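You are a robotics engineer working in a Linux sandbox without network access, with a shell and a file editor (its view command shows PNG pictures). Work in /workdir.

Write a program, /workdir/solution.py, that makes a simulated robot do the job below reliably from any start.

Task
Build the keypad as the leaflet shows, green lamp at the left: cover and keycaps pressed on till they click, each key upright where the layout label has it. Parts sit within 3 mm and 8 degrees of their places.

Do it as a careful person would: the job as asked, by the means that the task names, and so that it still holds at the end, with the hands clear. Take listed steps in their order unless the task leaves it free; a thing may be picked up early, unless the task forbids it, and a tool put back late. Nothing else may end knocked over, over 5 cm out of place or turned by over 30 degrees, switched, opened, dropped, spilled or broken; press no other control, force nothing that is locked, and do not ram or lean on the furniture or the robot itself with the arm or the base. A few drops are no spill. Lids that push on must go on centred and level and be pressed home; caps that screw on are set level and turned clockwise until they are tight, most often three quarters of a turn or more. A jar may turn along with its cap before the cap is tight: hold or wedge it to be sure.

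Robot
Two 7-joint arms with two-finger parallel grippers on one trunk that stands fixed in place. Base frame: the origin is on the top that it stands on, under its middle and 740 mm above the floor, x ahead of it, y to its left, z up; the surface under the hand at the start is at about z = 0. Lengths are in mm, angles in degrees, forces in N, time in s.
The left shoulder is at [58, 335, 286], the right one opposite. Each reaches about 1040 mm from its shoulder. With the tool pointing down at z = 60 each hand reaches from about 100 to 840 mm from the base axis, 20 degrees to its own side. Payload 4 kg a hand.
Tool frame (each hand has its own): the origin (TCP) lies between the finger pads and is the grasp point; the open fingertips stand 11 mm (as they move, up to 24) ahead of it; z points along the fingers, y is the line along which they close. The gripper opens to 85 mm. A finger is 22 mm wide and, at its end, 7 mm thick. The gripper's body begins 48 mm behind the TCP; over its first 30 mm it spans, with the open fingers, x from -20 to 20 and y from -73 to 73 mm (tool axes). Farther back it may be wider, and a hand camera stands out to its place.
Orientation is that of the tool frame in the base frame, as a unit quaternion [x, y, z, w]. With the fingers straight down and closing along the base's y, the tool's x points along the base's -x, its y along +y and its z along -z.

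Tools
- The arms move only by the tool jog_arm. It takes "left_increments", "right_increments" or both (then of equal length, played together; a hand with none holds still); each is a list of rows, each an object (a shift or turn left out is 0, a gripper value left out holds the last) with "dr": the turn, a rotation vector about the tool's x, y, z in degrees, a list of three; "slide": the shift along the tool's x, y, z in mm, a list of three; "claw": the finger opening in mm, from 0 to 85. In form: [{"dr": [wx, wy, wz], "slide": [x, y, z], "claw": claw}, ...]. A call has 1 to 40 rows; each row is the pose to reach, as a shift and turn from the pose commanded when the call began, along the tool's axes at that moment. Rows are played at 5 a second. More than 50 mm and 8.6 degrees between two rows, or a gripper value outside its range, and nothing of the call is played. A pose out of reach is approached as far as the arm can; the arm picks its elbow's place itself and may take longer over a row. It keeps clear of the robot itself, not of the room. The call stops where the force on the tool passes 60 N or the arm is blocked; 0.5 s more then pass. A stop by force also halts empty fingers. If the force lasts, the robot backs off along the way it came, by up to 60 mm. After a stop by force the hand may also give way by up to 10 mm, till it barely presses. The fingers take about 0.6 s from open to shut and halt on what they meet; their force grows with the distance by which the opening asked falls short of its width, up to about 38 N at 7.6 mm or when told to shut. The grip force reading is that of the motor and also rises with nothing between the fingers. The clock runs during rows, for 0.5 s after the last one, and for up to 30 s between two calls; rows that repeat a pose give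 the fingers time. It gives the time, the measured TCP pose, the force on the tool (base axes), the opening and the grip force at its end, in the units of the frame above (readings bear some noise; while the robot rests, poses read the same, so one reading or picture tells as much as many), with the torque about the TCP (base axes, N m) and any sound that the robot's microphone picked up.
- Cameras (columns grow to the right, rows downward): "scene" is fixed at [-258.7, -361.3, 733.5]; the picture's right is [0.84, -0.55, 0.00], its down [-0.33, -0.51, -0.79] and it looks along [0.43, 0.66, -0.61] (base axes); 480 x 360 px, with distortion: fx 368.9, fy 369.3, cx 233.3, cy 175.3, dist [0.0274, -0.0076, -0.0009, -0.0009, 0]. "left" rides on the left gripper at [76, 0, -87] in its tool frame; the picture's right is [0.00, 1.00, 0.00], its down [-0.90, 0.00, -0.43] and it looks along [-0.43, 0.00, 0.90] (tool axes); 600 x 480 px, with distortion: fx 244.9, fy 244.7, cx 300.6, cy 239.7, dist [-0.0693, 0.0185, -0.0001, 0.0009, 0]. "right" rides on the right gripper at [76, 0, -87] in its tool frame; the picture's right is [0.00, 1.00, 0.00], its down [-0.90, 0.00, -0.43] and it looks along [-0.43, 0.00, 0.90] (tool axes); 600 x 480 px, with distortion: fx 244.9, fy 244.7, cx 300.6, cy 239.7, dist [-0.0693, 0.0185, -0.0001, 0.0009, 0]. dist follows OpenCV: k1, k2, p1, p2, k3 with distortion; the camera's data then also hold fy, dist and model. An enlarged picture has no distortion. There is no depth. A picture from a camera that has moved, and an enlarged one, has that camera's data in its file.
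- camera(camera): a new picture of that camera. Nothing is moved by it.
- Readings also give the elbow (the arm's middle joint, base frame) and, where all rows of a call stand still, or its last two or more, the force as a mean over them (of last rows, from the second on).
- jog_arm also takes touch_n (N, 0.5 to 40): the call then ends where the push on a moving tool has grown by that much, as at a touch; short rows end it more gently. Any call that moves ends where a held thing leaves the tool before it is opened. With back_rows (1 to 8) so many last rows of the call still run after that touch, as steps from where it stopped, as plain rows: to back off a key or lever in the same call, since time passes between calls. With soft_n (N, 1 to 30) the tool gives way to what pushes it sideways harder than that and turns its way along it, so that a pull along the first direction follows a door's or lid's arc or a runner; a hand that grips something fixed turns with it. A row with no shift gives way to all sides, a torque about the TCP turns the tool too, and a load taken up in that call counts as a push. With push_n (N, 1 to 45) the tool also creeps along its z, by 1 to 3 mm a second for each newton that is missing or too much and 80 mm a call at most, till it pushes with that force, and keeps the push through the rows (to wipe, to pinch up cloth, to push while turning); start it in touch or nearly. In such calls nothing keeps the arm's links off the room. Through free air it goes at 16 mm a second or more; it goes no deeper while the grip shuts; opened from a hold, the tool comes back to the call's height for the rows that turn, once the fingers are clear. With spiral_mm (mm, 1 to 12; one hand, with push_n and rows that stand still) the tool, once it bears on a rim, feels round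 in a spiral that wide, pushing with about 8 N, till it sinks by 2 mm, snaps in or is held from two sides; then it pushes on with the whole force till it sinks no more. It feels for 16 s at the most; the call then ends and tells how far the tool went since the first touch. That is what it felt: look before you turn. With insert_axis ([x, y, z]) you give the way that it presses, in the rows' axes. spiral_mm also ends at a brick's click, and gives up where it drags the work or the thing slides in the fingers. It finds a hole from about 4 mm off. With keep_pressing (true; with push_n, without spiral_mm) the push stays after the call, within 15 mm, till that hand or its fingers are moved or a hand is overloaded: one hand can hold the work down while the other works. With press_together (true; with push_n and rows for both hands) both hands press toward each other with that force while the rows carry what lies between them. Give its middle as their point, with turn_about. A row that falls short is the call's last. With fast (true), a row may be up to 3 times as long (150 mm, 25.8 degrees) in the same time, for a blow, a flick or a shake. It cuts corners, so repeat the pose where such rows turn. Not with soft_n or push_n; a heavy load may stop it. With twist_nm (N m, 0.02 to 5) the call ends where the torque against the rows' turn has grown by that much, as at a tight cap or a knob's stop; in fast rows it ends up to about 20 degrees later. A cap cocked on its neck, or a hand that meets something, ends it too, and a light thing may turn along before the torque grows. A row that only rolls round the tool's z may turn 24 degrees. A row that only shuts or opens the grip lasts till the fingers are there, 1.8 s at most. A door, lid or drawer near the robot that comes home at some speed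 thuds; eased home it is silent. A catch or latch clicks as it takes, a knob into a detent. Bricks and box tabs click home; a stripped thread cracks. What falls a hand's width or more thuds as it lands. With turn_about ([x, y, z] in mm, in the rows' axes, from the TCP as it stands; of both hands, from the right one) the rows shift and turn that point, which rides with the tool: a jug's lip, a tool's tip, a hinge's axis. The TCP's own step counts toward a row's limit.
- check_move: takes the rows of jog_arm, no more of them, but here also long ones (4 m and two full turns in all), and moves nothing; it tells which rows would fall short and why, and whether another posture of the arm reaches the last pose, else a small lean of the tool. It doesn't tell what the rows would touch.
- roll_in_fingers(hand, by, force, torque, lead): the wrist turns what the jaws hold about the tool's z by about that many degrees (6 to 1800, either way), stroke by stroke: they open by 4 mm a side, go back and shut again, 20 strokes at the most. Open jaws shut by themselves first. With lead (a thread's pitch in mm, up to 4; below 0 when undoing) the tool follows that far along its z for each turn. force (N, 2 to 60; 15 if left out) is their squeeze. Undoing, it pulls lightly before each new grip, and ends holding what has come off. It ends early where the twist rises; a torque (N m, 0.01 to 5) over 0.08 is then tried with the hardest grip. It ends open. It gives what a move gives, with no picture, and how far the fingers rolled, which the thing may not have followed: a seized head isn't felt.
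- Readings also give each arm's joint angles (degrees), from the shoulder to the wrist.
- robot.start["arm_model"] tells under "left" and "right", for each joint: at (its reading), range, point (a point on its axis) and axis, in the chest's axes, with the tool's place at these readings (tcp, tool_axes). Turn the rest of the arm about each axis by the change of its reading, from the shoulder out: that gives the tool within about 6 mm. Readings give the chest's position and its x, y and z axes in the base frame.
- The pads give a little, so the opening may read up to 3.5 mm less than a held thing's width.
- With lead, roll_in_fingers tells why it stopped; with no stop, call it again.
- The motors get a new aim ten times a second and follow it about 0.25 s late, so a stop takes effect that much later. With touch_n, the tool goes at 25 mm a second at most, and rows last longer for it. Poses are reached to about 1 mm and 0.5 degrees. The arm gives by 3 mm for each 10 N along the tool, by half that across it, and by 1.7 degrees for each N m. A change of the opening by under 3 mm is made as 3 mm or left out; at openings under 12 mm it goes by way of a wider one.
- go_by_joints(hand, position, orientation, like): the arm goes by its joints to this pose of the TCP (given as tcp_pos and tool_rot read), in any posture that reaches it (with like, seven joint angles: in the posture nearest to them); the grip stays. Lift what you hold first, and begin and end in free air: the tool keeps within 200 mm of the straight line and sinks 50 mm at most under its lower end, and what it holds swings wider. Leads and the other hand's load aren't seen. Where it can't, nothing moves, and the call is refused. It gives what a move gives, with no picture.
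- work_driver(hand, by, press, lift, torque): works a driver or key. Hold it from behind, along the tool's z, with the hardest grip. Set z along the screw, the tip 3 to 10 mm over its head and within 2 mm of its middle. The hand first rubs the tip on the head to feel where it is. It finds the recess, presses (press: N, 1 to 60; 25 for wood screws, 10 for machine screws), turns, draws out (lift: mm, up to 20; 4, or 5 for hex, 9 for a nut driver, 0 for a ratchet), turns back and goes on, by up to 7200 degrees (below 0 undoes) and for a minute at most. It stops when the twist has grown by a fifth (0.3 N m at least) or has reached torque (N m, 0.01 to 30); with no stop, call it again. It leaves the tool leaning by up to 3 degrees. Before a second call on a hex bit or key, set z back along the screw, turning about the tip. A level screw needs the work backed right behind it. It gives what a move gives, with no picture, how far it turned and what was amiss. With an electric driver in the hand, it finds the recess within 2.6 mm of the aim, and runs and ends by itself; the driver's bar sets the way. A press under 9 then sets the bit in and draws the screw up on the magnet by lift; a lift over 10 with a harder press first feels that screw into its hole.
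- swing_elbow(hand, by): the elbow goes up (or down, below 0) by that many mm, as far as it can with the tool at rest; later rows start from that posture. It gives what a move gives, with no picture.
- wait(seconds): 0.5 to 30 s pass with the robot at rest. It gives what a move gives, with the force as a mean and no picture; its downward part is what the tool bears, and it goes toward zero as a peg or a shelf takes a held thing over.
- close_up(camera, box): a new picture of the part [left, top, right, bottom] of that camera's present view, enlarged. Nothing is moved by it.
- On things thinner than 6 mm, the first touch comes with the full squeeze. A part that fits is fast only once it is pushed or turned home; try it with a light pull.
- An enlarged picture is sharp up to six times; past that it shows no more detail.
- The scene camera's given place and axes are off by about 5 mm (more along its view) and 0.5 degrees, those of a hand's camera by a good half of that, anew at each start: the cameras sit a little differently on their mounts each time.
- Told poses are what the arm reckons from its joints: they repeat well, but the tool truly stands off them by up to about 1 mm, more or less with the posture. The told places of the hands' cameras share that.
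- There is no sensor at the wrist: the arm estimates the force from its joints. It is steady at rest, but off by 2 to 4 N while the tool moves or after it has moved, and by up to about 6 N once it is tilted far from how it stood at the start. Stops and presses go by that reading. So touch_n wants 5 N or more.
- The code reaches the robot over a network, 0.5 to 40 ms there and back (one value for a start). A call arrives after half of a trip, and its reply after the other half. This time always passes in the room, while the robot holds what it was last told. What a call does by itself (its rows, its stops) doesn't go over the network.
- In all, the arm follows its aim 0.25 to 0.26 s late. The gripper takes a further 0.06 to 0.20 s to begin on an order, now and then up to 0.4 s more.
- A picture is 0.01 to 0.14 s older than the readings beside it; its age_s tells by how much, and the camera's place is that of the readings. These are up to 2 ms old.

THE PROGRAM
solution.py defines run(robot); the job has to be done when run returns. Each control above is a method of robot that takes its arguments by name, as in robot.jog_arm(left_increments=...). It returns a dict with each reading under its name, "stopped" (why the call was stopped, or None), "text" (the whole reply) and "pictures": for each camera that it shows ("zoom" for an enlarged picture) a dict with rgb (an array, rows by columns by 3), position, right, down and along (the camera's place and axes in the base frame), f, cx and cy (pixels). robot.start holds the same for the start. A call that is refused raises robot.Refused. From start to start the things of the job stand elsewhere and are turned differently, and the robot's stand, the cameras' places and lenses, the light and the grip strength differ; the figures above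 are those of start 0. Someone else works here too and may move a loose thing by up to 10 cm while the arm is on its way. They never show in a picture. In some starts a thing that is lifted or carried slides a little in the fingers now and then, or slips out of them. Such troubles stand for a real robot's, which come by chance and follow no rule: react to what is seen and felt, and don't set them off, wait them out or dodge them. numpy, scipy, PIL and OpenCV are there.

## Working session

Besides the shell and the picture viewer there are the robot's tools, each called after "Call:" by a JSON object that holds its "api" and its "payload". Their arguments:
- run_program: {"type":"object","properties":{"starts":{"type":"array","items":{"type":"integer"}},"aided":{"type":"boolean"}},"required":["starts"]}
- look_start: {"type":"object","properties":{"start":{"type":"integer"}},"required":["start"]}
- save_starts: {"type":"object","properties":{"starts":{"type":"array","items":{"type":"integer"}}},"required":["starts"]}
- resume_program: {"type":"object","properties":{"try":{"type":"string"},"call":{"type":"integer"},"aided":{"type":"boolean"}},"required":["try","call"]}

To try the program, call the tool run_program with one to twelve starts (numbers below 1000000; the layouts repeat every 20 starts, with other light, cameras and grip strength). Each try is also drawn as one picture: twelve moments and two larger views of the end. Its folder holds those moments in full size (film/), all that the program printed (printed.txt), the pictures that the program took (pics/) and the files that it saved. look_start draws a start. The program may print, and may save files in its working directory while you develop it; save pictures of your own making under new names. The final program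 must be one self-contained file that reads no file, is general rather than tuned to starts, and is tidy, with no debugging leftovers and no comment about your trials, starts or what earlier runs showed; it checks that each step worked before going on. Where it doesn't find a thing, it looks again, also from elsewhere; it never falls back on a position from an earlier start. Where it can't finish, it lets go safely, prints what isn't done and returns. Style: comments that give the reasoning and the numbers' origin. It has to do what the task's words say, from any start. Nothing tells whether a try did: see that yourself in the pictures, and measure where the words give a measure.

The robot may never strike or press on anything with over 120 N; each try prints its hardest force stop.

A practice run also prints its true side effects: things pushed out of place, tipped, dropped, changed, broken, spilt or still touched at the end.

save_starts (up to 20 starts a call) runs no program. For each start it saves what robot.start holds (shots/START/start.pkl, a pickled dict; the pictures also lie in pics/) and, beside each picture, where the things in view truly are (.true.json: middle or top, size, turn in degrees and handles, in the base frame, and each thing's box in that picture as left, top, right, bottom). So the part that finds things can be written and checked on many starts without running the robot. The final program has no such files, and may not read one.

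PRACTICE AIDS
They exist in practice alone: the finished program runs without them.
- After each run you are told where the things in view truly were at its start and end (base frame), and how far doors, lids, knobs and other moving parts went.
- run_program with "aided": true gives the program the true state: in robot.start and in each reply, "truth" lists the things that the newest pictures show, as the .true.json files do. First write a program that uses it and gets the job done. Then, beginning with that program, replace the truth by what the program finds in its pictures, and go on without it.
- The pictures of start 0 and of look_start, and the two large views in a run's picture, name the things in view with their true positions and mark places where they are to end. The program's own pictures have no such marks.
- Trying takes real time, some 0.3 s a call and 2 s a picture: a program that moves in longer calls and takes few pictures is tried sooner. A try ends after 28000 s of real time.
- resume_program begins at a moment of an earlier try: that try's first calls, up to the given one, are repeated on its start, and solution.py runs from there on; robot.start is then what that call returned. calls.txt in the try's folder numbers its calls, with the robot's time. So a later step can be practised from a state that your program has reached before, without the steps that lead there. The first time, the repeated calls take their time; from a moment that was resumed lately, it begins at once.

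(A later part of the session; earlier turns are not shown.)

View /workdir/tmp/v.png

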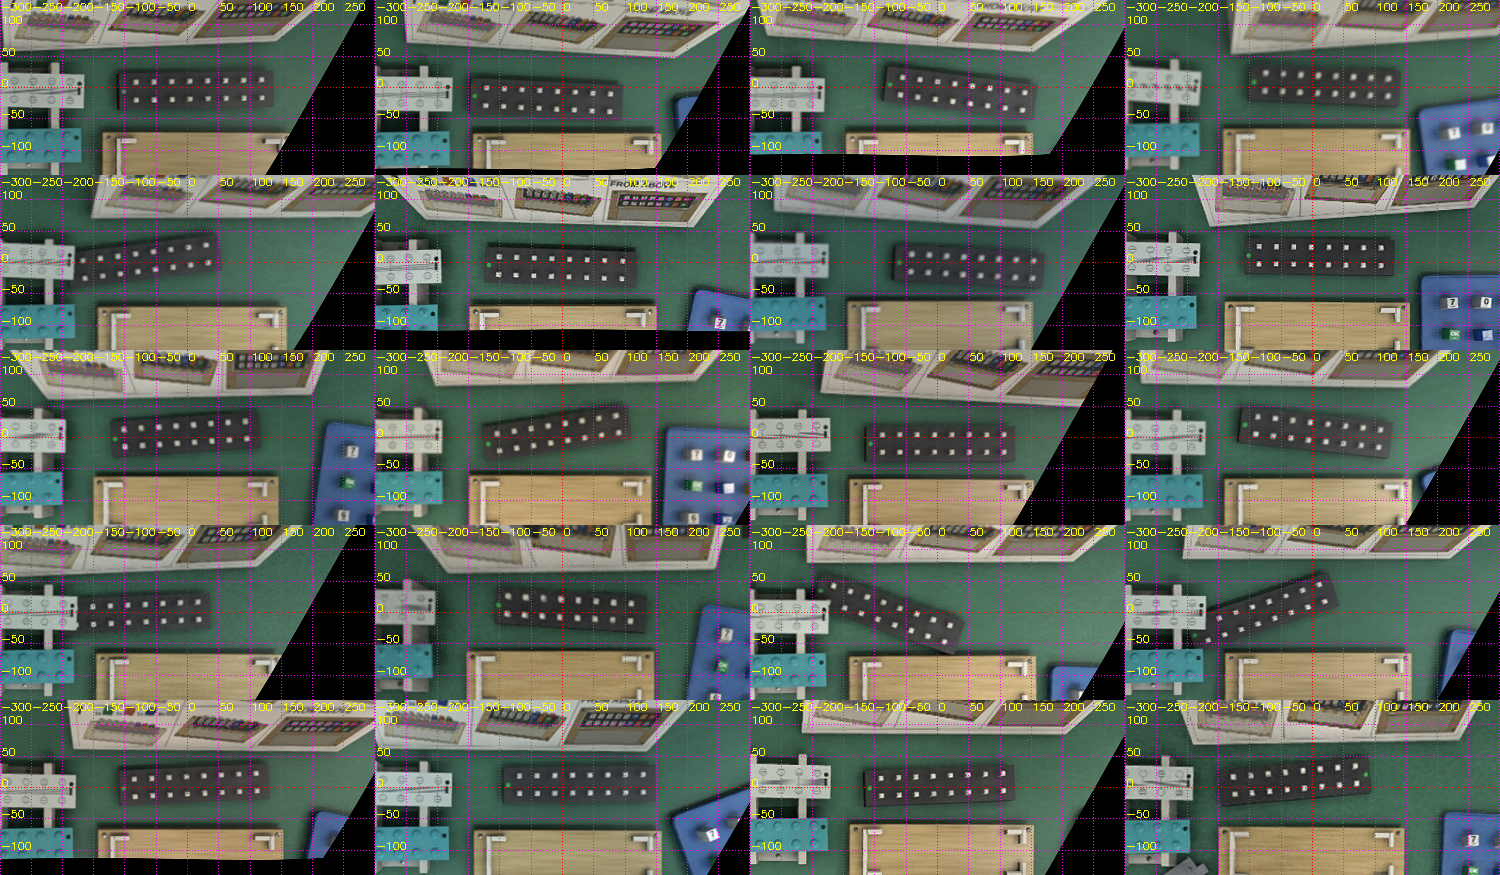

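Call:
{"api": "run_program", "payload": {"starts": [0], "aided": true}}

```text
start 0: the program ran to its end; ended at 24 s after 35 calls; force stops 0; side effects: none; picture: runs/009_start0/film.png
truly, at the start (base frame, mm): keypad back plate middle [38.0, 636.0, 7.0], turned 105.0 degrees; keypad circuit sheet middle [382.0, 630.0, 28.0], turned -91.0 degrees; rubber dome sheet middle [300.0, 634.0, 31.0], turned -89.0 degrees; keypad cover middle [384.0, 339.0, 8.0], turned -89.0 degrees; keycap middle [263.0, -65.0, 12.0], turned -99.0 degrees; keycap middle [216.0, -59.0, 12.0], turned -93.0 degrees; keycap middle [314.0, -71.0, 12.0], turned -96.0 degrees; keycap middle [229.0, 44.0, 12.0], turned -101.0 degrees; keycap middle [361.0, -80.0, 12.0], turned -96.0 degrees; keycap middle [326.0, 26.0, 12.0], turned -93.0 degrees; keycap middle [319.0, -23.0, 12.0], turned -95.0 degrees; keycap middle [222.0, -6.0, 12.0], turned -99.0 degrees; keycap middle [285.0, 86.0, 12.0], turned -94.0 degrees; keycap middle [383.0, 71.0, 12.0], turned -95.0 degrees; keycap middle [272.0, -15.0, 12.0], turned -102.0 degrees; keycap middle [237.0, 92.0, 12.0], turned -98.0 degrees
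truly, at the end (base frame, mm): keypad back plate middle [38.0, 636.0, 7.0], turned 105.0 degrees; keypad circuit sheet middle [382.0, 630.0, 28.0], turned -91.0 degrees; rubber dome sheet middle [300.0, 634.0, 31.0], turned -89.0 degrees; keypad cover middle [384.0, 339.0, 8.0], turned -89.0 degrees; keycap middle [263.0, -65.0, 12.0], turned -99.0 degrees; keycap middle [216.0, -59.0, 12.0], turned -93.0 degrees; keycap middle [314.0, -71.0, 12.0], turned -96.0 degrees; keycap middle [229.0, 44.0, 12.0], turned -101.0 degrees; keycap middle [361.0, -80.0, 12.0], turned -96.0 degrees; keycap middle [326.0, 26.0, 12.0], turned -93.0 degrees; keycap middle [319.0, -23.0, 12.0], turned -95.0 degrees; keycap middle [222.0, -6.0, 12.0], turned -99.0 degrees; keycap middle [285.0, 86.0, 12.0], turned -94.0 degrees; keycap middle [383.0, 71.0, 12.0], turned -95.0 degrees; keycap middle [272.0, -15.0, 12.0], turned -102.0 degrees; keycap middle [237.0, 92.0, 12.0], turned -98.0 degrees
eft ([155, -350, 35], [-270, -15]) left hand would fall short: row 2, 3 (row 2: the arm would meet the other arm; short by 78.0 mm and 0.0 degrees; no clear posture reaches the last pose from here)
left ([180, -350, 35], [-180, 0]) left hand would fall short: row 2 (row 2: the arm would meet the other arm; short by 8.0 mm and 0.0 degrees; another posture of the arm reaches the last pose)
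left ([180, -350, 35], [-180, -15]) every row is in reach
left ([180, -350, 35], [-270, 0]) left hand would fall short: row 2, 3 (row 2: the arm would meet the robot's body; short by 44.0 mm and 0.0 degrees; no clear posture reaches the last pose from here; it does with the tool turned by [-
left ([180, -350, 35], [-270, -15]) left hand would fall short: row 2, 3 (row 2: joint 4 at its end (1 is at the shoulder); short by 48.0 mm and 0.0 degrees; no clear posture reaches the last pose from here; it does with the tool turned
left ([200, -350, 35], [-180, 0]) every row is in reach
left ([200, -350, 35], [-180, -15]) every row is in reach
left ([200, -350, 35], [-270, 0]) every row is in reach
left ([200, -350, 35], [-270, -15]) left hand would fall short: row 2, 3 (row 2: joint 4 at its end (1 is at the shoulder); short by 49.0 mm and 0.0 degrees; no clear posture reaches the last pose from here; it does with the tool turned
left ([150, -250, 35], [-180, 0]) every row is in reach
left ([150, -250, 35], [-180, -15]) every row is in reach
left ([150, -250, 35], [-270, 0]) left hand would fall short: row 2, 3 (row 2: the arm would meet the other arm; short by 14.0 mm and 0.0 degrees; no clear posture reaches the last pose from here; it does with the tool turned by [-15.
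left ([150, -250, 35], [-270, -15]) left hand would fall short: row 2, 3 (row 2: the arm would meet the other arm; short by 20.0 mm and 0.0 degrees; no clear posture reaches the last pose from here; it does with the tool turned by [-11.
l go [260.   0. 120.] [-180.  -25.] -> [259.4  -0.1 120.6] aerr [-0.07  0.07 -0.34] F [0.3, 0.2, 1.5] M [0.08, 0.11, 0.02] w 85.1 0.1 t 15.4  
l go [200. 180. 150.] [-135.  -25.] -> [199.9 179.6 150.7] aerr [-0.25 -0.13 -0.16] F [0.5, -2.6, 1.1] M [0.15, 0.24, -0.02] w 85.1 0.1 t 18.1  
l go [260. 100. 150.] [-180.    0.] -> [259.7 101.  149.7] aerr [-0.11  0.23  0.11] F [-2.5, -1.2, 1.2] M [0.1, -0.42, -0.08] w 85.1 0.1 t 20.8  
l go [ 200. -150.  250.] [-225.  -15.] -> [ 199.8 -149.3  251. ] aerr [-0.18  0.13  0.07] F [-0.6, 1.8, 1.1] M [-0.36, 0.01, -0.06] w 85.1 0.1 t 23.7
```

```bash
cd /workdir && ls && ls dev tmp runs && cat dev/base.py && cat dev/vis.py
```

```text
dev
pics
runs
shots
solution.py
start0
tmp
dev:
base.py
mont.py
vis.py

runs:
002_start0
003_start0
004_start0
005_start0
006_start0
007_start0
008_start0
009_start0

tmp:
col.py
h0.png
h10.png
h15.png
h5.png
par.pkl
par2.pkl
sc0.png
sc12.png
sc18.png
sc6.png
t.py
t2.py
t3.py
t4.py
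t5.py
v.png
v2.png
import numpy as np, cv2, pickle
from scipy.spatial.transform import Rotation as Rot
np.set_printoptions(suppress=True,precision=2,linewidth=200)
DOWN = np.array([[-1.,0,0],[0,1,0],[0,0,-1]])
def Rz(a): return Rot.from_euler('z',a,degrees=True).as_matrix()
def Ry(a): return Rot.from_euler('y',a,degrees=True).as_matrix()
def Rx(a): return Rot.from_euler('x',a,degrees=True).as_matrix()
def ori(a): return Rz(a[0])@DOWN@Ry(a[1])
def tip(w): return np.interp(w,[0,18,30,49,56,70,85],[24.2,24.3,23.5,21.3,19.8,16.3,10.8])
class Arm:
    def __init__(s,robot,h):
        s.r=robot; s.h=h; s.last=robot.start
        s.p,s.R=s.pose(); s.a=np.array([0.,0.])
        s.a[0]=np.degrees(np.arctan2(-s.R[1,0],-s.R[0,0]))
    def pose(s):
        return np.array(s.last[s.h+'_tcp_pos'],float),Rot.from_quat(s.last[s.h+'_tool_rot']).as_matrix()
    def go(s,p=None,yaw=None,pitch=None,claw=None,step=45,hold=0,z=None,**kw):
        h=s.h
        p=s.p.copy() if p is None else np.array(p,float)
        if z is not None: p[2]=z
        a=np.array([s.a[0] if yaw is None else yaw,s.a[1] if pitch is None else pitch],float)
        n=int(max(1,np.ceil(np.linalg.norm(p-s.p)/step),np.ceil(np.linalg.norm(a-s.a)/8)))
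        way=[(s.p+(p-s.p)*(i+1)/n,s.a+(a-s.a)*(i+1)/n) for i in range(n)]
        way+=way[-1:]*hold
        for k in range(0,len(way),40):
            rows=[{'slide':(s.R.T@(q-s.p)).tolist(),'dr':Rot.from_matrix(s.R.T@ori(b)).as_rotvec(degrees=True).tolist()} for q,b in way[k:k+40]]
            if claw is not None:
                for r in rows: r['claw']=claw
            s.last=s.r.jog_arm(**{h+'_increments':rows},**kw)
            s.p,s.a=way[k:k+40][-1]; s.R=ori(s.a)
            if s.last['stopped'] or 'push_n' in kw:
                s.p=s.pose()[0]; break
        s.pr('go %s %s'%(p,a))
        return s.last
    def pr(s,tag):
        q,Q=s.pose(); h=s.h
        extra=[l for l in s.last['text'].split('\n') if not l.startswith(('left','right','chest','time','stopped'))]
        print(h[0],tag,'->',q,'aerr',Rot.from_matrix(Q@s.R.T).as_rotvec(degrees=True),'F',s.last[h+'_force'],'M',s.last[h+'_moment'],'w',s.last[h+'_width'],s.last[h+'_grasp_force'],'t',s.last['time'],(s.last['stopped'] or '')[:70],extra or '')
    def snap(s,name,at=None,w=None):
        h=s.h
        if at is None: r=s.r.camera(camera=h); pic=r['pictures'][h]
        else:
            q,Q=s.pose(); c=dict(s.r.start['pictures'][h])
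            q0=np.array(s.r.start[h+'_tcp_pos']); Q0=Rot.from_quat(s.r.start[h+'_tool_rot']).as_matrix()
            c['position']=q+Q@Q0.T@(c['position']-q0)
            for k in ('right','down','along'): c[k]=Q@Q0.T@c[k]
            r=s.r.close_up(camera=h,box=zbox(c,at,w)); pic=r['pictures']['zoom']
        cv2.imwrite(name+'.png',pic['rgb'][:,:,::-1])
        pickle.dump((pic,r.get('truth'),{k:v for k,v in s.last.items() if k!='pictures'}),open(name+'.pkl','wb'))
        return r
def project(pic,P):
    P=np.atleast_2d(np.array(P,float))-pic['position']
    x=P@pic['right']/(P@pic['along']); y=P@pic['down']/(P@pic['along'])
    k1,k2,p1,p2,k3=pic.get('dist',np.zeros(5))
    r2=x*x+y*y; g=1+k1*r2+k2*r2*r2+k3*r2**3
    xd=x*g+2*p1*x*y+p2*(r2+2*x*x); yd=y*g+p1*(r2+2*y*y)+2*p2*x*y
    return np.c_[pic['cx']+pic['f']*xd,pic['cy']+pic.get('fy',pic['f'])*yd]
def zbox(pic,P,w):
    u,v=project(pic,P)[0]
    h=w*0.8
    u=np.clip(u,w/2,600-w/2); v=np.clip(v,h/2,480-h/2)
    return [int(u-w/2),int(v-h/2),int(u+w/2),int(v+h/2)]
def look_at(P,yaw,pitch,dist):
    """TCP such that camera's ray 12 deg above its axis hits P at dist"""
    R=ori([yaw,pitch]); a=np.radians(25.5-14)
    d=R@np.array([-np.sin(a),0,np.cos(a)])
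    return np.array(P,float)-d*dist-R@np.array([76,0,-87.])
import numpy as np, cv2, pickle
from scipy.spatial.transform import Rotation as Rot
from scipy.optimize import least_squares
from scipy.ndimage import map_coordinates
np.set_printoptions(suppress=True,precision=2,linewidth=200)
def Rz(a): return Rot.from_euler('z',a,degrees=True).as_matrix()
class View:
    def __init__(s,pic,fix=np.zeros(6)):
        s.pic=pic; s.rgb=pic['rgb']; s.f=np.array([pic['f'],pic.get('fy',pic['f'])]); s.c=np.array([pic['cx'],pic['cy']])-0.5
        s.dist=np.array(pic.get('dist',np.zeros(5)),float)
        s.R0=Rot.from_matrix(np.c_[pic['right'],pic['down'],pic['along']]).as_matrix(); s.p0=np.array(pic['position'],float)
        s.setfix(fix)
    def setfix(s,fix):
        s.p=s.p0+s.R0@fix[:3]; s.R=s.R0@Rot.from_rotvec(fix[3:6],degrees=True).as_matrix()
    def project(s,P):
        Q=(np.asarray(P,float)-s.p)@s.R
        z=np.maximum(Q[...,2],1e-3)
        x=Q[...,0]/z; y=Q[...,1]/z
        k1,k2,p1,p2,k3=s.dist
        r2=np.minimum(x*x+y*y,4); g=1+k1*r2+k2*r2*r2+k3*r2**3
        return np.stack([x*g+2*p1*x*y+p2*(r2+2*x*x),y*g+p1*(r2+2*y*y)+2*p2*x*y],-1)*s.f+s.c
    def rays(s,uv):
        K=np.array([[s.f[0],0,s.c[0]],[0,s.f[1],s.c[1]],[0,0,1]])
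        xy=cv2.undistortPointsIter(np.asarray(uv,float).reshape(-1,1,2),K,s.dist,None,None,(3,30,1e-9)).reshape(-1,2)
        return np.c_[xy,np.ones(len(xy))]@s.R.T
    def plane(s,uv,z):
        d=s.rays(uv); return s.p+d*((z-s.p[2])/d[:,2])[:,None]
    def top(s,centre,size,res,yaw=0):
        """picture: right = -y (robot's right), up = +x"""
        w,h=int(size[0]/res),int(size[1]/res)
        u,v=np.meshgrid((np.arange(w)-(w-1)/2)*res,(np.arange(h)-(h-1)/2)*res)
        P=np.stack([-v,-u,0*u],-1)@Rz(yaw).T+centre
        uv=s.project(P).astype(np.float32)
        return cv2.remap(s.rgb,uv[...,0],uv[...,1],cv2.INTER_CUBIC)
def load(f,fix=np.zeros(6)):
    return View(pickle.load(open(f+'.pkl','rb'))[0],fix)
def save(f,im): cv2.imwrite(f,im[:,:,::-1])
def grid(im,res,step=10):
    im=im.copy(); h,w=im.shape[:2]
    for k in range(-30,31):
        u=int(round((w-1)/2+k*step/res)); v=int(round((h-1)/2+k*step/res))
        col=(255,0,0) if k==0 else (255,0,255)
        if 0<=u<w: im[::3,u]=col; cv2.putText(im,str(k*step),(u+1,10),0,0.35,(255,255,0))
        if 0<=v<h: im[v,::3]=col; cv2.putText(im,str(-k*step),(1,v-1),0,0.35,(255,255,0))
    return im
from scipy.ndimage import gaussian_filter1d
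def seg(a,b,step=3.0,trim=1.5):
    """points along a->b; the face lies to the left (anticlockwise outlines). rows: P(3), T(3)"""
    a,b=np.array(a,float),np.array(b,float); L=np.linalg.norm(b-a); t=(b-a)/L
    n=max(2,int((L-2*trim)/step)+1)
    return a,b,n,trim
def sample(segs,counts=None):
    out=[];cs=[]
    for i,(a,b,n,trim) in enumerate(segs):
        if counts is not None: n=counts[i]
        L=np.linalg.norm(b-a); t=(b-a)/L
        s=np.linspace(trim,L-trim,n)
        out.append(np.c_[a+s[:,None]*t,np.tile(t,(n,1))]); cs.append(n)
    return np.vstack(out),cs
def rect(x0,x1,y0,y1,z,**k):
    c=[(x0,y0,z),(x1,y0,z),(x1,y1,z),(x0,y1,z)]
    return [seg(c[i],c[(i+1)%4],**k) for i in range(4)]
def circle(x,y,z,r,n=12,hole=False):
    a=np.arange(n+1)*2*np.pi/n*(-1 if hole else 1)
    r=r/np.cos(np.pi/n)
    c=np.c_[x+r*np.cos(a),y+r*np.sin(a),z+0*a]
    L=np.linalg.norm(c[1]-c[0])
    return [(c[i],c[i+1],1,L/2) for i in range(n)]
def place(E,pose):
    R=Rz(pose[3]); 
    if len(pose)>4: R=R@Rot.from_euler('xy',pose[4:6],degrees=True).as_matrix()
    return np.c_[E[:,:3]@R.T+pose[:3],E[:,3:]@R.T]
def find_edges(v,E,reach,tol=0.25):
    p=v.project(E[:,:3]); t=v.project(E[:,:3]+0.5*E[:,3:])-p; t/=np.linalg.norm(t,axis=1)[:,None]+1e-9
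    n=np.c_[-t[:,1],t[:,0]]   # outward
    scale=v.f[0]/np.maximum((E[:,:3]-v.p)@v.R[:,2],1)
    h,w=v.rgb.shape[:2]
    r=max(2.0,reach*np.median(scale)); 
    s=np.arange(-np.ceil(r*2)-8,np.ceil(r*2)+9)*0.5
    ok=(p[:,0]>r+4)&(p[:,0]<w-r-5)&(p[:,1]>r+4)&(p[:,1]<h-r-5)
    if ok.sum()<3: return p,n,scale,ok&False
    img=v.rgb.astype(np.float32); prof=0
    for k in (-1,0,1):
        uv=(p[:,None]+s[None,:,None]*n[:,None]+k*t[:,None]).astype(np.float32)
        prof=prof+cv2.remap(img,uv[...,0],uv[...,1],cv2.INTER_LINEAR)/3
    g=np.linalg.norm(gaussian_filter1d(prof,1.5,axis=1,order=1),axis=2)
    ref=np.median(prof[ok,:6].reshape(-1,3),axis=0)
    like=np.exp(-(np.linalg.norm(np.roll(prof,5,1)-ref,axis=2)/(tol*np.linalg.norm(ref)+10))**2)
    peak=(g>=np.roll(g,1,1))&(g>np.roll(g,-1,1))&(np.abs(s)<=r)
    sc=g*like*peak*np.exp(-0.5*(s/r)**2)
    j=np.clip(sc.argmax(1),1,len(s)-2); i=np.arange(len(j))
    a,b,c=g[i,j-1],g[i,j],g[i,j+1]
    off=s[j]+0.5*np.clip(0.5*(a-c)/np.minimum(a-2*b+c,-1e-6),-1,1)
    ok&=(sc[i,j]>1.0)&(like[i,j]>0.3)
    return p+off[:,None]*n,n,scale,ok
def fit(views,model,x0,free,reaches=(4,2,1,0.7),verbose=True,fs=0.15):
    """model(par,view)-> list of seg groups and pose.  par dict"""
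    par=dict(x0)
    for reach in reaches:
        obs=[]
        fix=np.array([par.get('f%d'%i,0) for i in range(6)])
        for v in views:
            v.setfix(fix)
            for gi,(segs,pose) in enumerate(model(par,v)):
                E,cs=sample(segs)
                q,n,sc,ok=find_edges(v,place(E,pose),reach)
                obs.append((v,gi,cs,q,n,sc,ok))
        def res(x,split=False):
            p=dict(par); p.update(zip(free,x)); out=[]
            fix=np.array([p.get('f%d'%i,0) for i in range(6)]); last=None
            for v,gi,cs,q,n,sc,ok in obs:
                if v is not last: v.setfix(fix); G=model(p,v); last=v
                if not ok.any(): out.append(np.zeros(0)); continue
                E=place(sample(G[gi][0],cs)[0],G[gi][1])
                out.append((((v.project(E[:,:3])-q)*n).sum(1)/sc)[ok])
            return out if split else np.concatenate(out)
        r=least_squares(res,[par[k] for k in free],loss='cauchy',f_scale=max(fs,reach/6),max_nfev=12,diff_step=None)
        par.update(zip(free,r.x))
        if verbose: print(reach,len(r.fun),'med',np.median(np.abs(r.fun)).round(3))
    if verbose: print({k:round(float(par[k]),2) for k in free})
    return par,obs,res(r.x,True)
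def overlay(v,groups,k=2,obs=None):
    im=cv2.resize(v.rgb,None,fx=k,fy=k,interpolation=cv2.INTER_CUBIC)
    for segs,pose in groups:
        for p in v.project(place(sample(segs)[0],pose)[:,:3]):
            cv2.circle(im,(int((p[0]+0.5)*k),int((p[1]+0.5)*k)),1,(255,0,255),-1)
    return im
```

```bash
cd /workdir && head -c 5000 runs/009_start0/printed.txt; ls runs/009_start0 runs/009_start0/pics; cat solution.py | tail -50
```

```text
r go [ 350. -300.  330.] [-90.   0.] -> [ 349.9 -300.2  329.8] aerr [0.32 0.16 0.16] F [1.3, 2.3, 0.2] M [-0.39, 0.26, 0.07] w 85.1 0.1 t 3.1  
r go [ 180. -660.  330.] [-180.    0.] -> [ 179.7 -660.6  329.4] aerr [ 0.23  0.11 -0.11] F [2.7, 0.6, -1.0] M [0.04, 0.45, 0.1] w 85.1 0.1 t 6.0  
l go [330. 400. 200.] [-180.    0.] -> [329.1 400.1 200.6] aerr [ 0.   -0.11 -0.  ] F [-0.3, 0.5, 2.0] M [-0.19, -0.1, 0.03] w 85.1 0.2 t 11.1  
l go [300. 100. 150.] [-180.    0.] -> [300.5 100.4 150.5] aerr [0.   0.   0.23] F [-1.6, 0.4, 1.5] M [-0.31, -0.25, 0.04] w 85.1 0.2 t 13.8  
left ([140, 0, 35], [-180, 0]) every row is in reach
left ([120, 0, 35], [-180, 0]) every row is in reach
left ([100, 0, 35], [-180, 0]) every row is in reach
left ([80, 0, 35], [-180, 0]) every row is in reach
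left ([60, -30, 35], [-180, 0]) left hand would fall short: row 2 (row 2: the arm would meet the robot's body; short by 4.0 mm and 0.0 degrees; no clear posture reaches the last pose from here)
left ([0, 0, 35], [-180, 0]) left hand would fall short: row 2 (row 2: the arm would meet the robot's body; short by 67.0 mm and 0.0 degrees; no clear posture reaches the last pose from here)
left ([50, 100, 35], [-180, 0]) every row is in reach
left ([0, 120, 35], [-180, 0]) left hand would fall short: row 2 (row 2: joint 4 at its end (1 is at the shoulder); short by 57.0 mm and 0.0 degrees; no clear posture reaches the last pose from here; it does with the tool turned by
left ([155, -350, 35], [-180, 0]) left hand would fall short: row 2, 3 (row 2: the arm would meet the other arm; short by 46.0 mm and 0.0 degrees; no clear posture reaches the last pose from here; it does with the tool turned by [-21.
left ([155, -350, 35], [-180, -15]) every row is in reach
left ([155, -350, 35], [-270, 0]) left hand would fall short: row 2, 3 (row 2: the arm would meet the robot's body; short by 70.0 mm and 0.0 degrees; no clear posture reaches the last pose from here)
left ([155, -350, 35], [-270, -15]) left hand would fall short: row 2, 3 (row 2: the arm would meet the other arm; short by 78.0 mm and 0.0 degrees; no clear posture reaches the last pose from here)
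left ([180, -350, 35], [-180, 0]) left hand would fall short: row 2 (row 2: the arm would meet the other arm; short by 8.0 mm and 0.0 degrees; another posture of the arm reaches the last pose)
left ([180, -350, 35], [-180, -15]) every row is in reach
left ([180, -350, 35], [-270, 0]) left hand would fall short: row 2, 3 (row 2: the arm would meet the robot's body; short by 44.0 mm and 0.0 degrees; no clear posture reaches the last pose from here; it does with the tool turned by [-
left ([180, -350, 35], [-270, -15]) left hand would fall short: row 2, 3 (row 2: joint 4 at its end (1 is at the shoulder); short by 48.0 mm and 0.0 degrees; no clear posture reaches the last pose from here; it does with the tool turned
left ([200, -350, 35], [-180, 0]) every row is in reach
left ([200, -350, 35], [-180, -15]) every row is in reach
left ([200, -350, 35], [-270, 0]) every row is in reach
left ([200, -350, 35], [-270, -15]) left hand would fall short: row 2, 3 (row 2: joint 4 at its end (1 is at the shoulder); short by 49.0 mm and 0.0 degrees; no clear posture reaches the last pose from here; it does with the tool turned
left ([150, -250, 35], [-180, 0]) every row is in reach
left ([150, -250, 35], [-180, -15]) every row is in reach
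left ([150, -250, 35], [-270, 0]) left hand would fall short: row 2, 3 (row 2: the arm would meet the other arm; short by 14.0 mm and 0.0 degrees; no clear posture reaches the last pose from here; it does with the tool turned by [-15.
left ([150, -250, 35], [-270, -15]) left hand would fall short: row 2, 3 (row 2: the arm would meet the other arm; short by 20.0 mm and 0.0 degrees; no clear posture reaches the last pose from here; it does with the tool turned by [-11.
l go [260.   0. 120.] [-180.  -25.] -> [259.4  -0.1 120.6] aerr [-0.07  0.07 -0.34] F [0.3, 0.2, 1.5] M [0.08, 0.11, 0.02] w 85.1 0.1 t 15.4  
l go [200. 180. 150.] [-135.  -25.] -> [199.9 179.6 150.7] aerr [-0.25 -0.13 -0.16] F [0.5, -2.6, 1.1] M [0.15, 0.24, -0.02] w 85.1 0.1 t 18.1  
l go [260. 100. 150.] [-180.    0.] -> [259.7 101.  149.7] aerr [-0.11  0.23  0.11] F [-2.5, -1.2, 1.2] M [0.1, -0.42, -0.08] w 85.1 0.1 t 20.8  
l go [ 200. -150.  250.] [-225.  -15.] -> [ 199.8 -149.3  251. ] aerr [-0.18  0.13  0.07] F [-0.6, 1.8, 1.1] M [-0.36, 0.01, -0.06] w 85.1 0.1 t 23.7  
runs/009_start0:
a0.pkl
a0.png
a1.pkl
a1.png
a2.pkl
a2.png
calls.txt
film
film.png
pics
printed.txt
solution.py

runs/009_start0/pics:
000_left.json
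000_left.png
000_right.json
000_right.png
000_scene.json
000_scene.png
032_left.json
032_left.png
035_left.json
035_left.png
039_left.json
039_left.png
        return s.last
    def pr(s,tag):
        q,Q=s.pose(); h=s.h
        extra=[l for l in s.last['text'].split('\n') if not l.startswith(('left','right','chest','time','stopped'))]
        print(h[0],tag,'->',q,'aerr',Rot.from_matrix(Q@s.R.T).as_rotvec(degrees=True),'F',s.last[h+'_force'],'M',s.last[h+'_moment'],'w',s.last[h+'_width'],s.last[h+'_grasp_force'],'t',s.last['time'],(s.last['stopped'] or '')[:70],extra or '')
    def snap(s,name,at=None,w=None):
        h=s.h
        if at is None: r=s.r.camera(camera=h); pic=r['pictures'][h]
        else:
            q,Q=s.pose(); c=dict(s.r.start['pictures'][h])
            q0=np.array(s.r.start[h+'_tcp_pos']); Q0=Rot.from_quat(s.r.start[h+'_tool_rot']).as_matrix()
            c['position']=q+Q@Q0.T@(c['position']-q0)
            for k in ('right','down','along'): c[k]=Q@Q0.T@c[k]
            r=s.r.close_up(camera=h,box=zbox(c,at,w)); pic=r['pictures']['zoom']
        cv2.imwrite(name+'.png',pic['rgb'][:,:,::-1])
        pickle.dump((pic,r.get('truth'),{k:v for k,v in s.last.items() if k!='pictures'}),open(name+'.pkl','wb'))
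        return r
def project(pic,P):
    P=np.atleast_2d(np.array(P,float))-pic['position']
    x=P@pic['right']/(P@pic['along']); y=P@pic['down']/(P@pic['along'])
    k1,k2,p1,p2,k3=pic.get('dist',np.zeros(5))
    r2=x*x+y*y; g=1+k1*r2+k2*r2*r2+k3*r2**3
    xd=x*g+2*p1*x*y+p2*(r2+2*x*x); yd=y*g+p1*(r2+2*y*y)+2*p2*x*y
    return np.c_[pic['cx']+pic['f']*xd,pic['cy']+pic.get('fy',pic['f'])*yd]
def zbox(pic,P,w):
    u,v=project(pic,P)[0]
    h=w*0.8
    u=np.clip(u,w/2,600-w/2); v=np.clip(v,h/2,480-h/2)
    return [int(u-w/2),int(v-h/2),int(u+w/2),int(v+h/2)]
def look_at(P,yaw,pitch,dist):
    """TCP such that camera's ray 12 deg above its axis hits P at dist"""
    R=ori([yaw,pitch]); a=np.radians(25.5-14)
    d=R@np.array([-np.sin(a),0,np.cos(a)])
    return np.array(P,float)-d*dist-R@np.array([76,0,-87.])
def run(robot):
    L=Arm(robot,'left'); R=Arm(robot,'right')
    def chk(A,way):
        rows=[{'slide':(A.R.T@(np.array(q,float)-A.p)).tolist(),'dr':Rot.from_matrix(A.R.T@ori(b)).as_rotvec(degrees=True).tolist()} for q,b in way]
        r=robot.check_move(**{A.h+'_increments':rows})
        print(A.h,way[-1],r['text'][:200])
    R.go([350,-300,330],-90); R.go([180,-660,330],-180)
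    L.go([330,400,200],-180); L.go([300,100,150],-180)
    for p in ([140,0,35],[120,0,35],[100,0,35],[80,0,35],[60,-30,35],[0,0,35],[50,100,35],[0,120,35]):
        chk(L,[([250,0,35],[-180,0]),(p,[-180,0])])
    for p in ([155,-350,35],[180,-350,35],[200,-350,35],[150,-250,35]):
        for a in ([-180,0],[-180,-15],[-270,0],[-270,-15]):
            chk(L,[([250,-100,100],a),([p[0],p[1],100],a),(p,a)])
    L.go([260,0,120],-180,-25,hold=1); L.snap('a0')
    L.go([200,180,150],-135,-25,hold=1); L.snap('a1')
    L.go([260,100,150],-180,0); L.go([200,-150,250],-225,-15,hold=1); L.snap('a2')
```

```bash
cd /workdir && python3 dev/mont.py tmp/v.png 3 runs/009_start0 a0 a1 a2; ls runs/00[5-8]_start0; cat dev/mont.py; ls shots/0 shots/0/pics
```

```text
runs/005_start0:
calls.txt
film
film.png
g0.pkl
g0.png
g0a.pkl
g0a.png
g0b.pkl
g0b.png
g1.pkl
g1.png
g1a.pkl
g1a.png
g1b.pkl
g1b.png
g2.pkl
g2.png
g2a.pkl
g2a.png
g2b.pkl
g2b.png
g3.pkl
g3.png
g3a.pkl
g3a.png
g3b.pkl
g3b.png
g4.pkl
g4.png
g4a.pkl
g4a.png
g4b.pkl
g4b.png
g5.pkl
g5.png
g5a.pkl
g5a.png
g5b.pkl
g5b.png
g6.pkl
g6.png
g6a.pkl
g6a.png
g6b.pkl
g6b.png
g7.pkl
g7.png
g7a.pkl
g7a.png
g7b.pkl
g7b.png
p0.pkl
p0.png
p0a.pkl
p0a.png
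p0b.pkl
p0b.png
p1.pkl
p1.png
p1a.pkl
p1a.png
p1b.pkl
p1b.png
p2.pkl
p2.png
p2a.pkl
p2a.png
p2b.pkl
p2b.png
pics
printed.txt
r0.pkl
r0.png
r0a.pkl
r0a.png
r0b.pkl
r0b.png
r1.pkl
r1.png
r1a.pkl
r1a.png
r1b.pkl
r1b.png
r2.pkl
r2.png
r2a.pkl
r2a.png
r2b.pkl
r2b.png
solution.py

runs/006_start0:
calls.txt
circ0.pkl
circ0.png
circ1.pkl
circ1.png
circ2.pkl
circ2.png
circ3.pkl
circ3.png
circ4.pkl
circ4.png
circ5.pkl
circ5.png
cover0.pkl
cover0.png
cover1.pkl
cover1.png
cover2.pkl
cover2.png
cover3.pkl
cover3.png
cover4.pkl
cover4.png
cover5.pkl
cover5.png
dome0.pkl
dome0.png
dome1.pkl
dome1.png
dome2.pkl
dome2.png
dome3.pkl
dome3.png
dome4.pkl
dome4.png
dome5.pkl
dome5.png
film
film.png
pics
plate0.pkl
plate0.png
plate1.pkl
plate1.png
plate2.pkl
plate2.png
plate3.pkl
plate3.png
plate4.pkl
plate4.png
plate5.pkl
plate5.png
printed.txt
solution.py

runs/007_start0:
a0.pkl
a0.png
a1.pkl
a1.png
a2.pkl
a2.png
a3.pkl
a3.png
calls.txt
film
film.png
pics
printed.txt
solution.py

runs/008_start0:
calls.txt
film
film.png
j0.pkl
j0.png
j1.pkl
j1.png
j2.pkl
j2.png
j3.pkl
j3.png
lf0.pkl
lf0.png
lf1.pkl
lf1.png
pics
printed.txt
s0.pkl
s0.png
s1.pkl
s1.png
s2.pkl
s2.png
s3.pkl
s3.png
s4.pkl
s4.png
solution.py
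t0.pkl
t0.png
t1.pkl
t1.png
t2.pkl
t2.png
t3.pkl
t3.png
t4.pkl
t4.png
t5.pkl
t5.png
import sys
from PIL import Image
def mont(files,cols,out='tmp/v.png',size=(600,480),rot=False):
    rows=(len(files)+cols-1)//cols
    W=Image.new('RGB',(cols*size[0],rows*size[1]))
    for i,f in enumerate(files):
        im=Image.open(f).convert('RGB')
        s=min(size[0]/im.width,size[1]/im.height)
        im=im.resize((int(im.width*s),int(im.height*s)),Image.LANCZOS)
        if rot: im=im.rotate(180)
        W.paste(im,((i%cols)*size[0],(i//cols)*size[1]))
    W.save(out)
if __name__=='__main__':
    a=sys.argv
    mont([a[3]+'/'+n+'.png' for n in a[4:]],abs(int(a[2])),a[1],rot=int(a[2])<0)
shots/0:
pics
start.pkl

shots/0/pics:
000_left.json
000_left.png
000_left.true.json
000_right.json
000_right.png
000_right.true.json
000_scene.json
000_scene.png
000_scene.true.json
```

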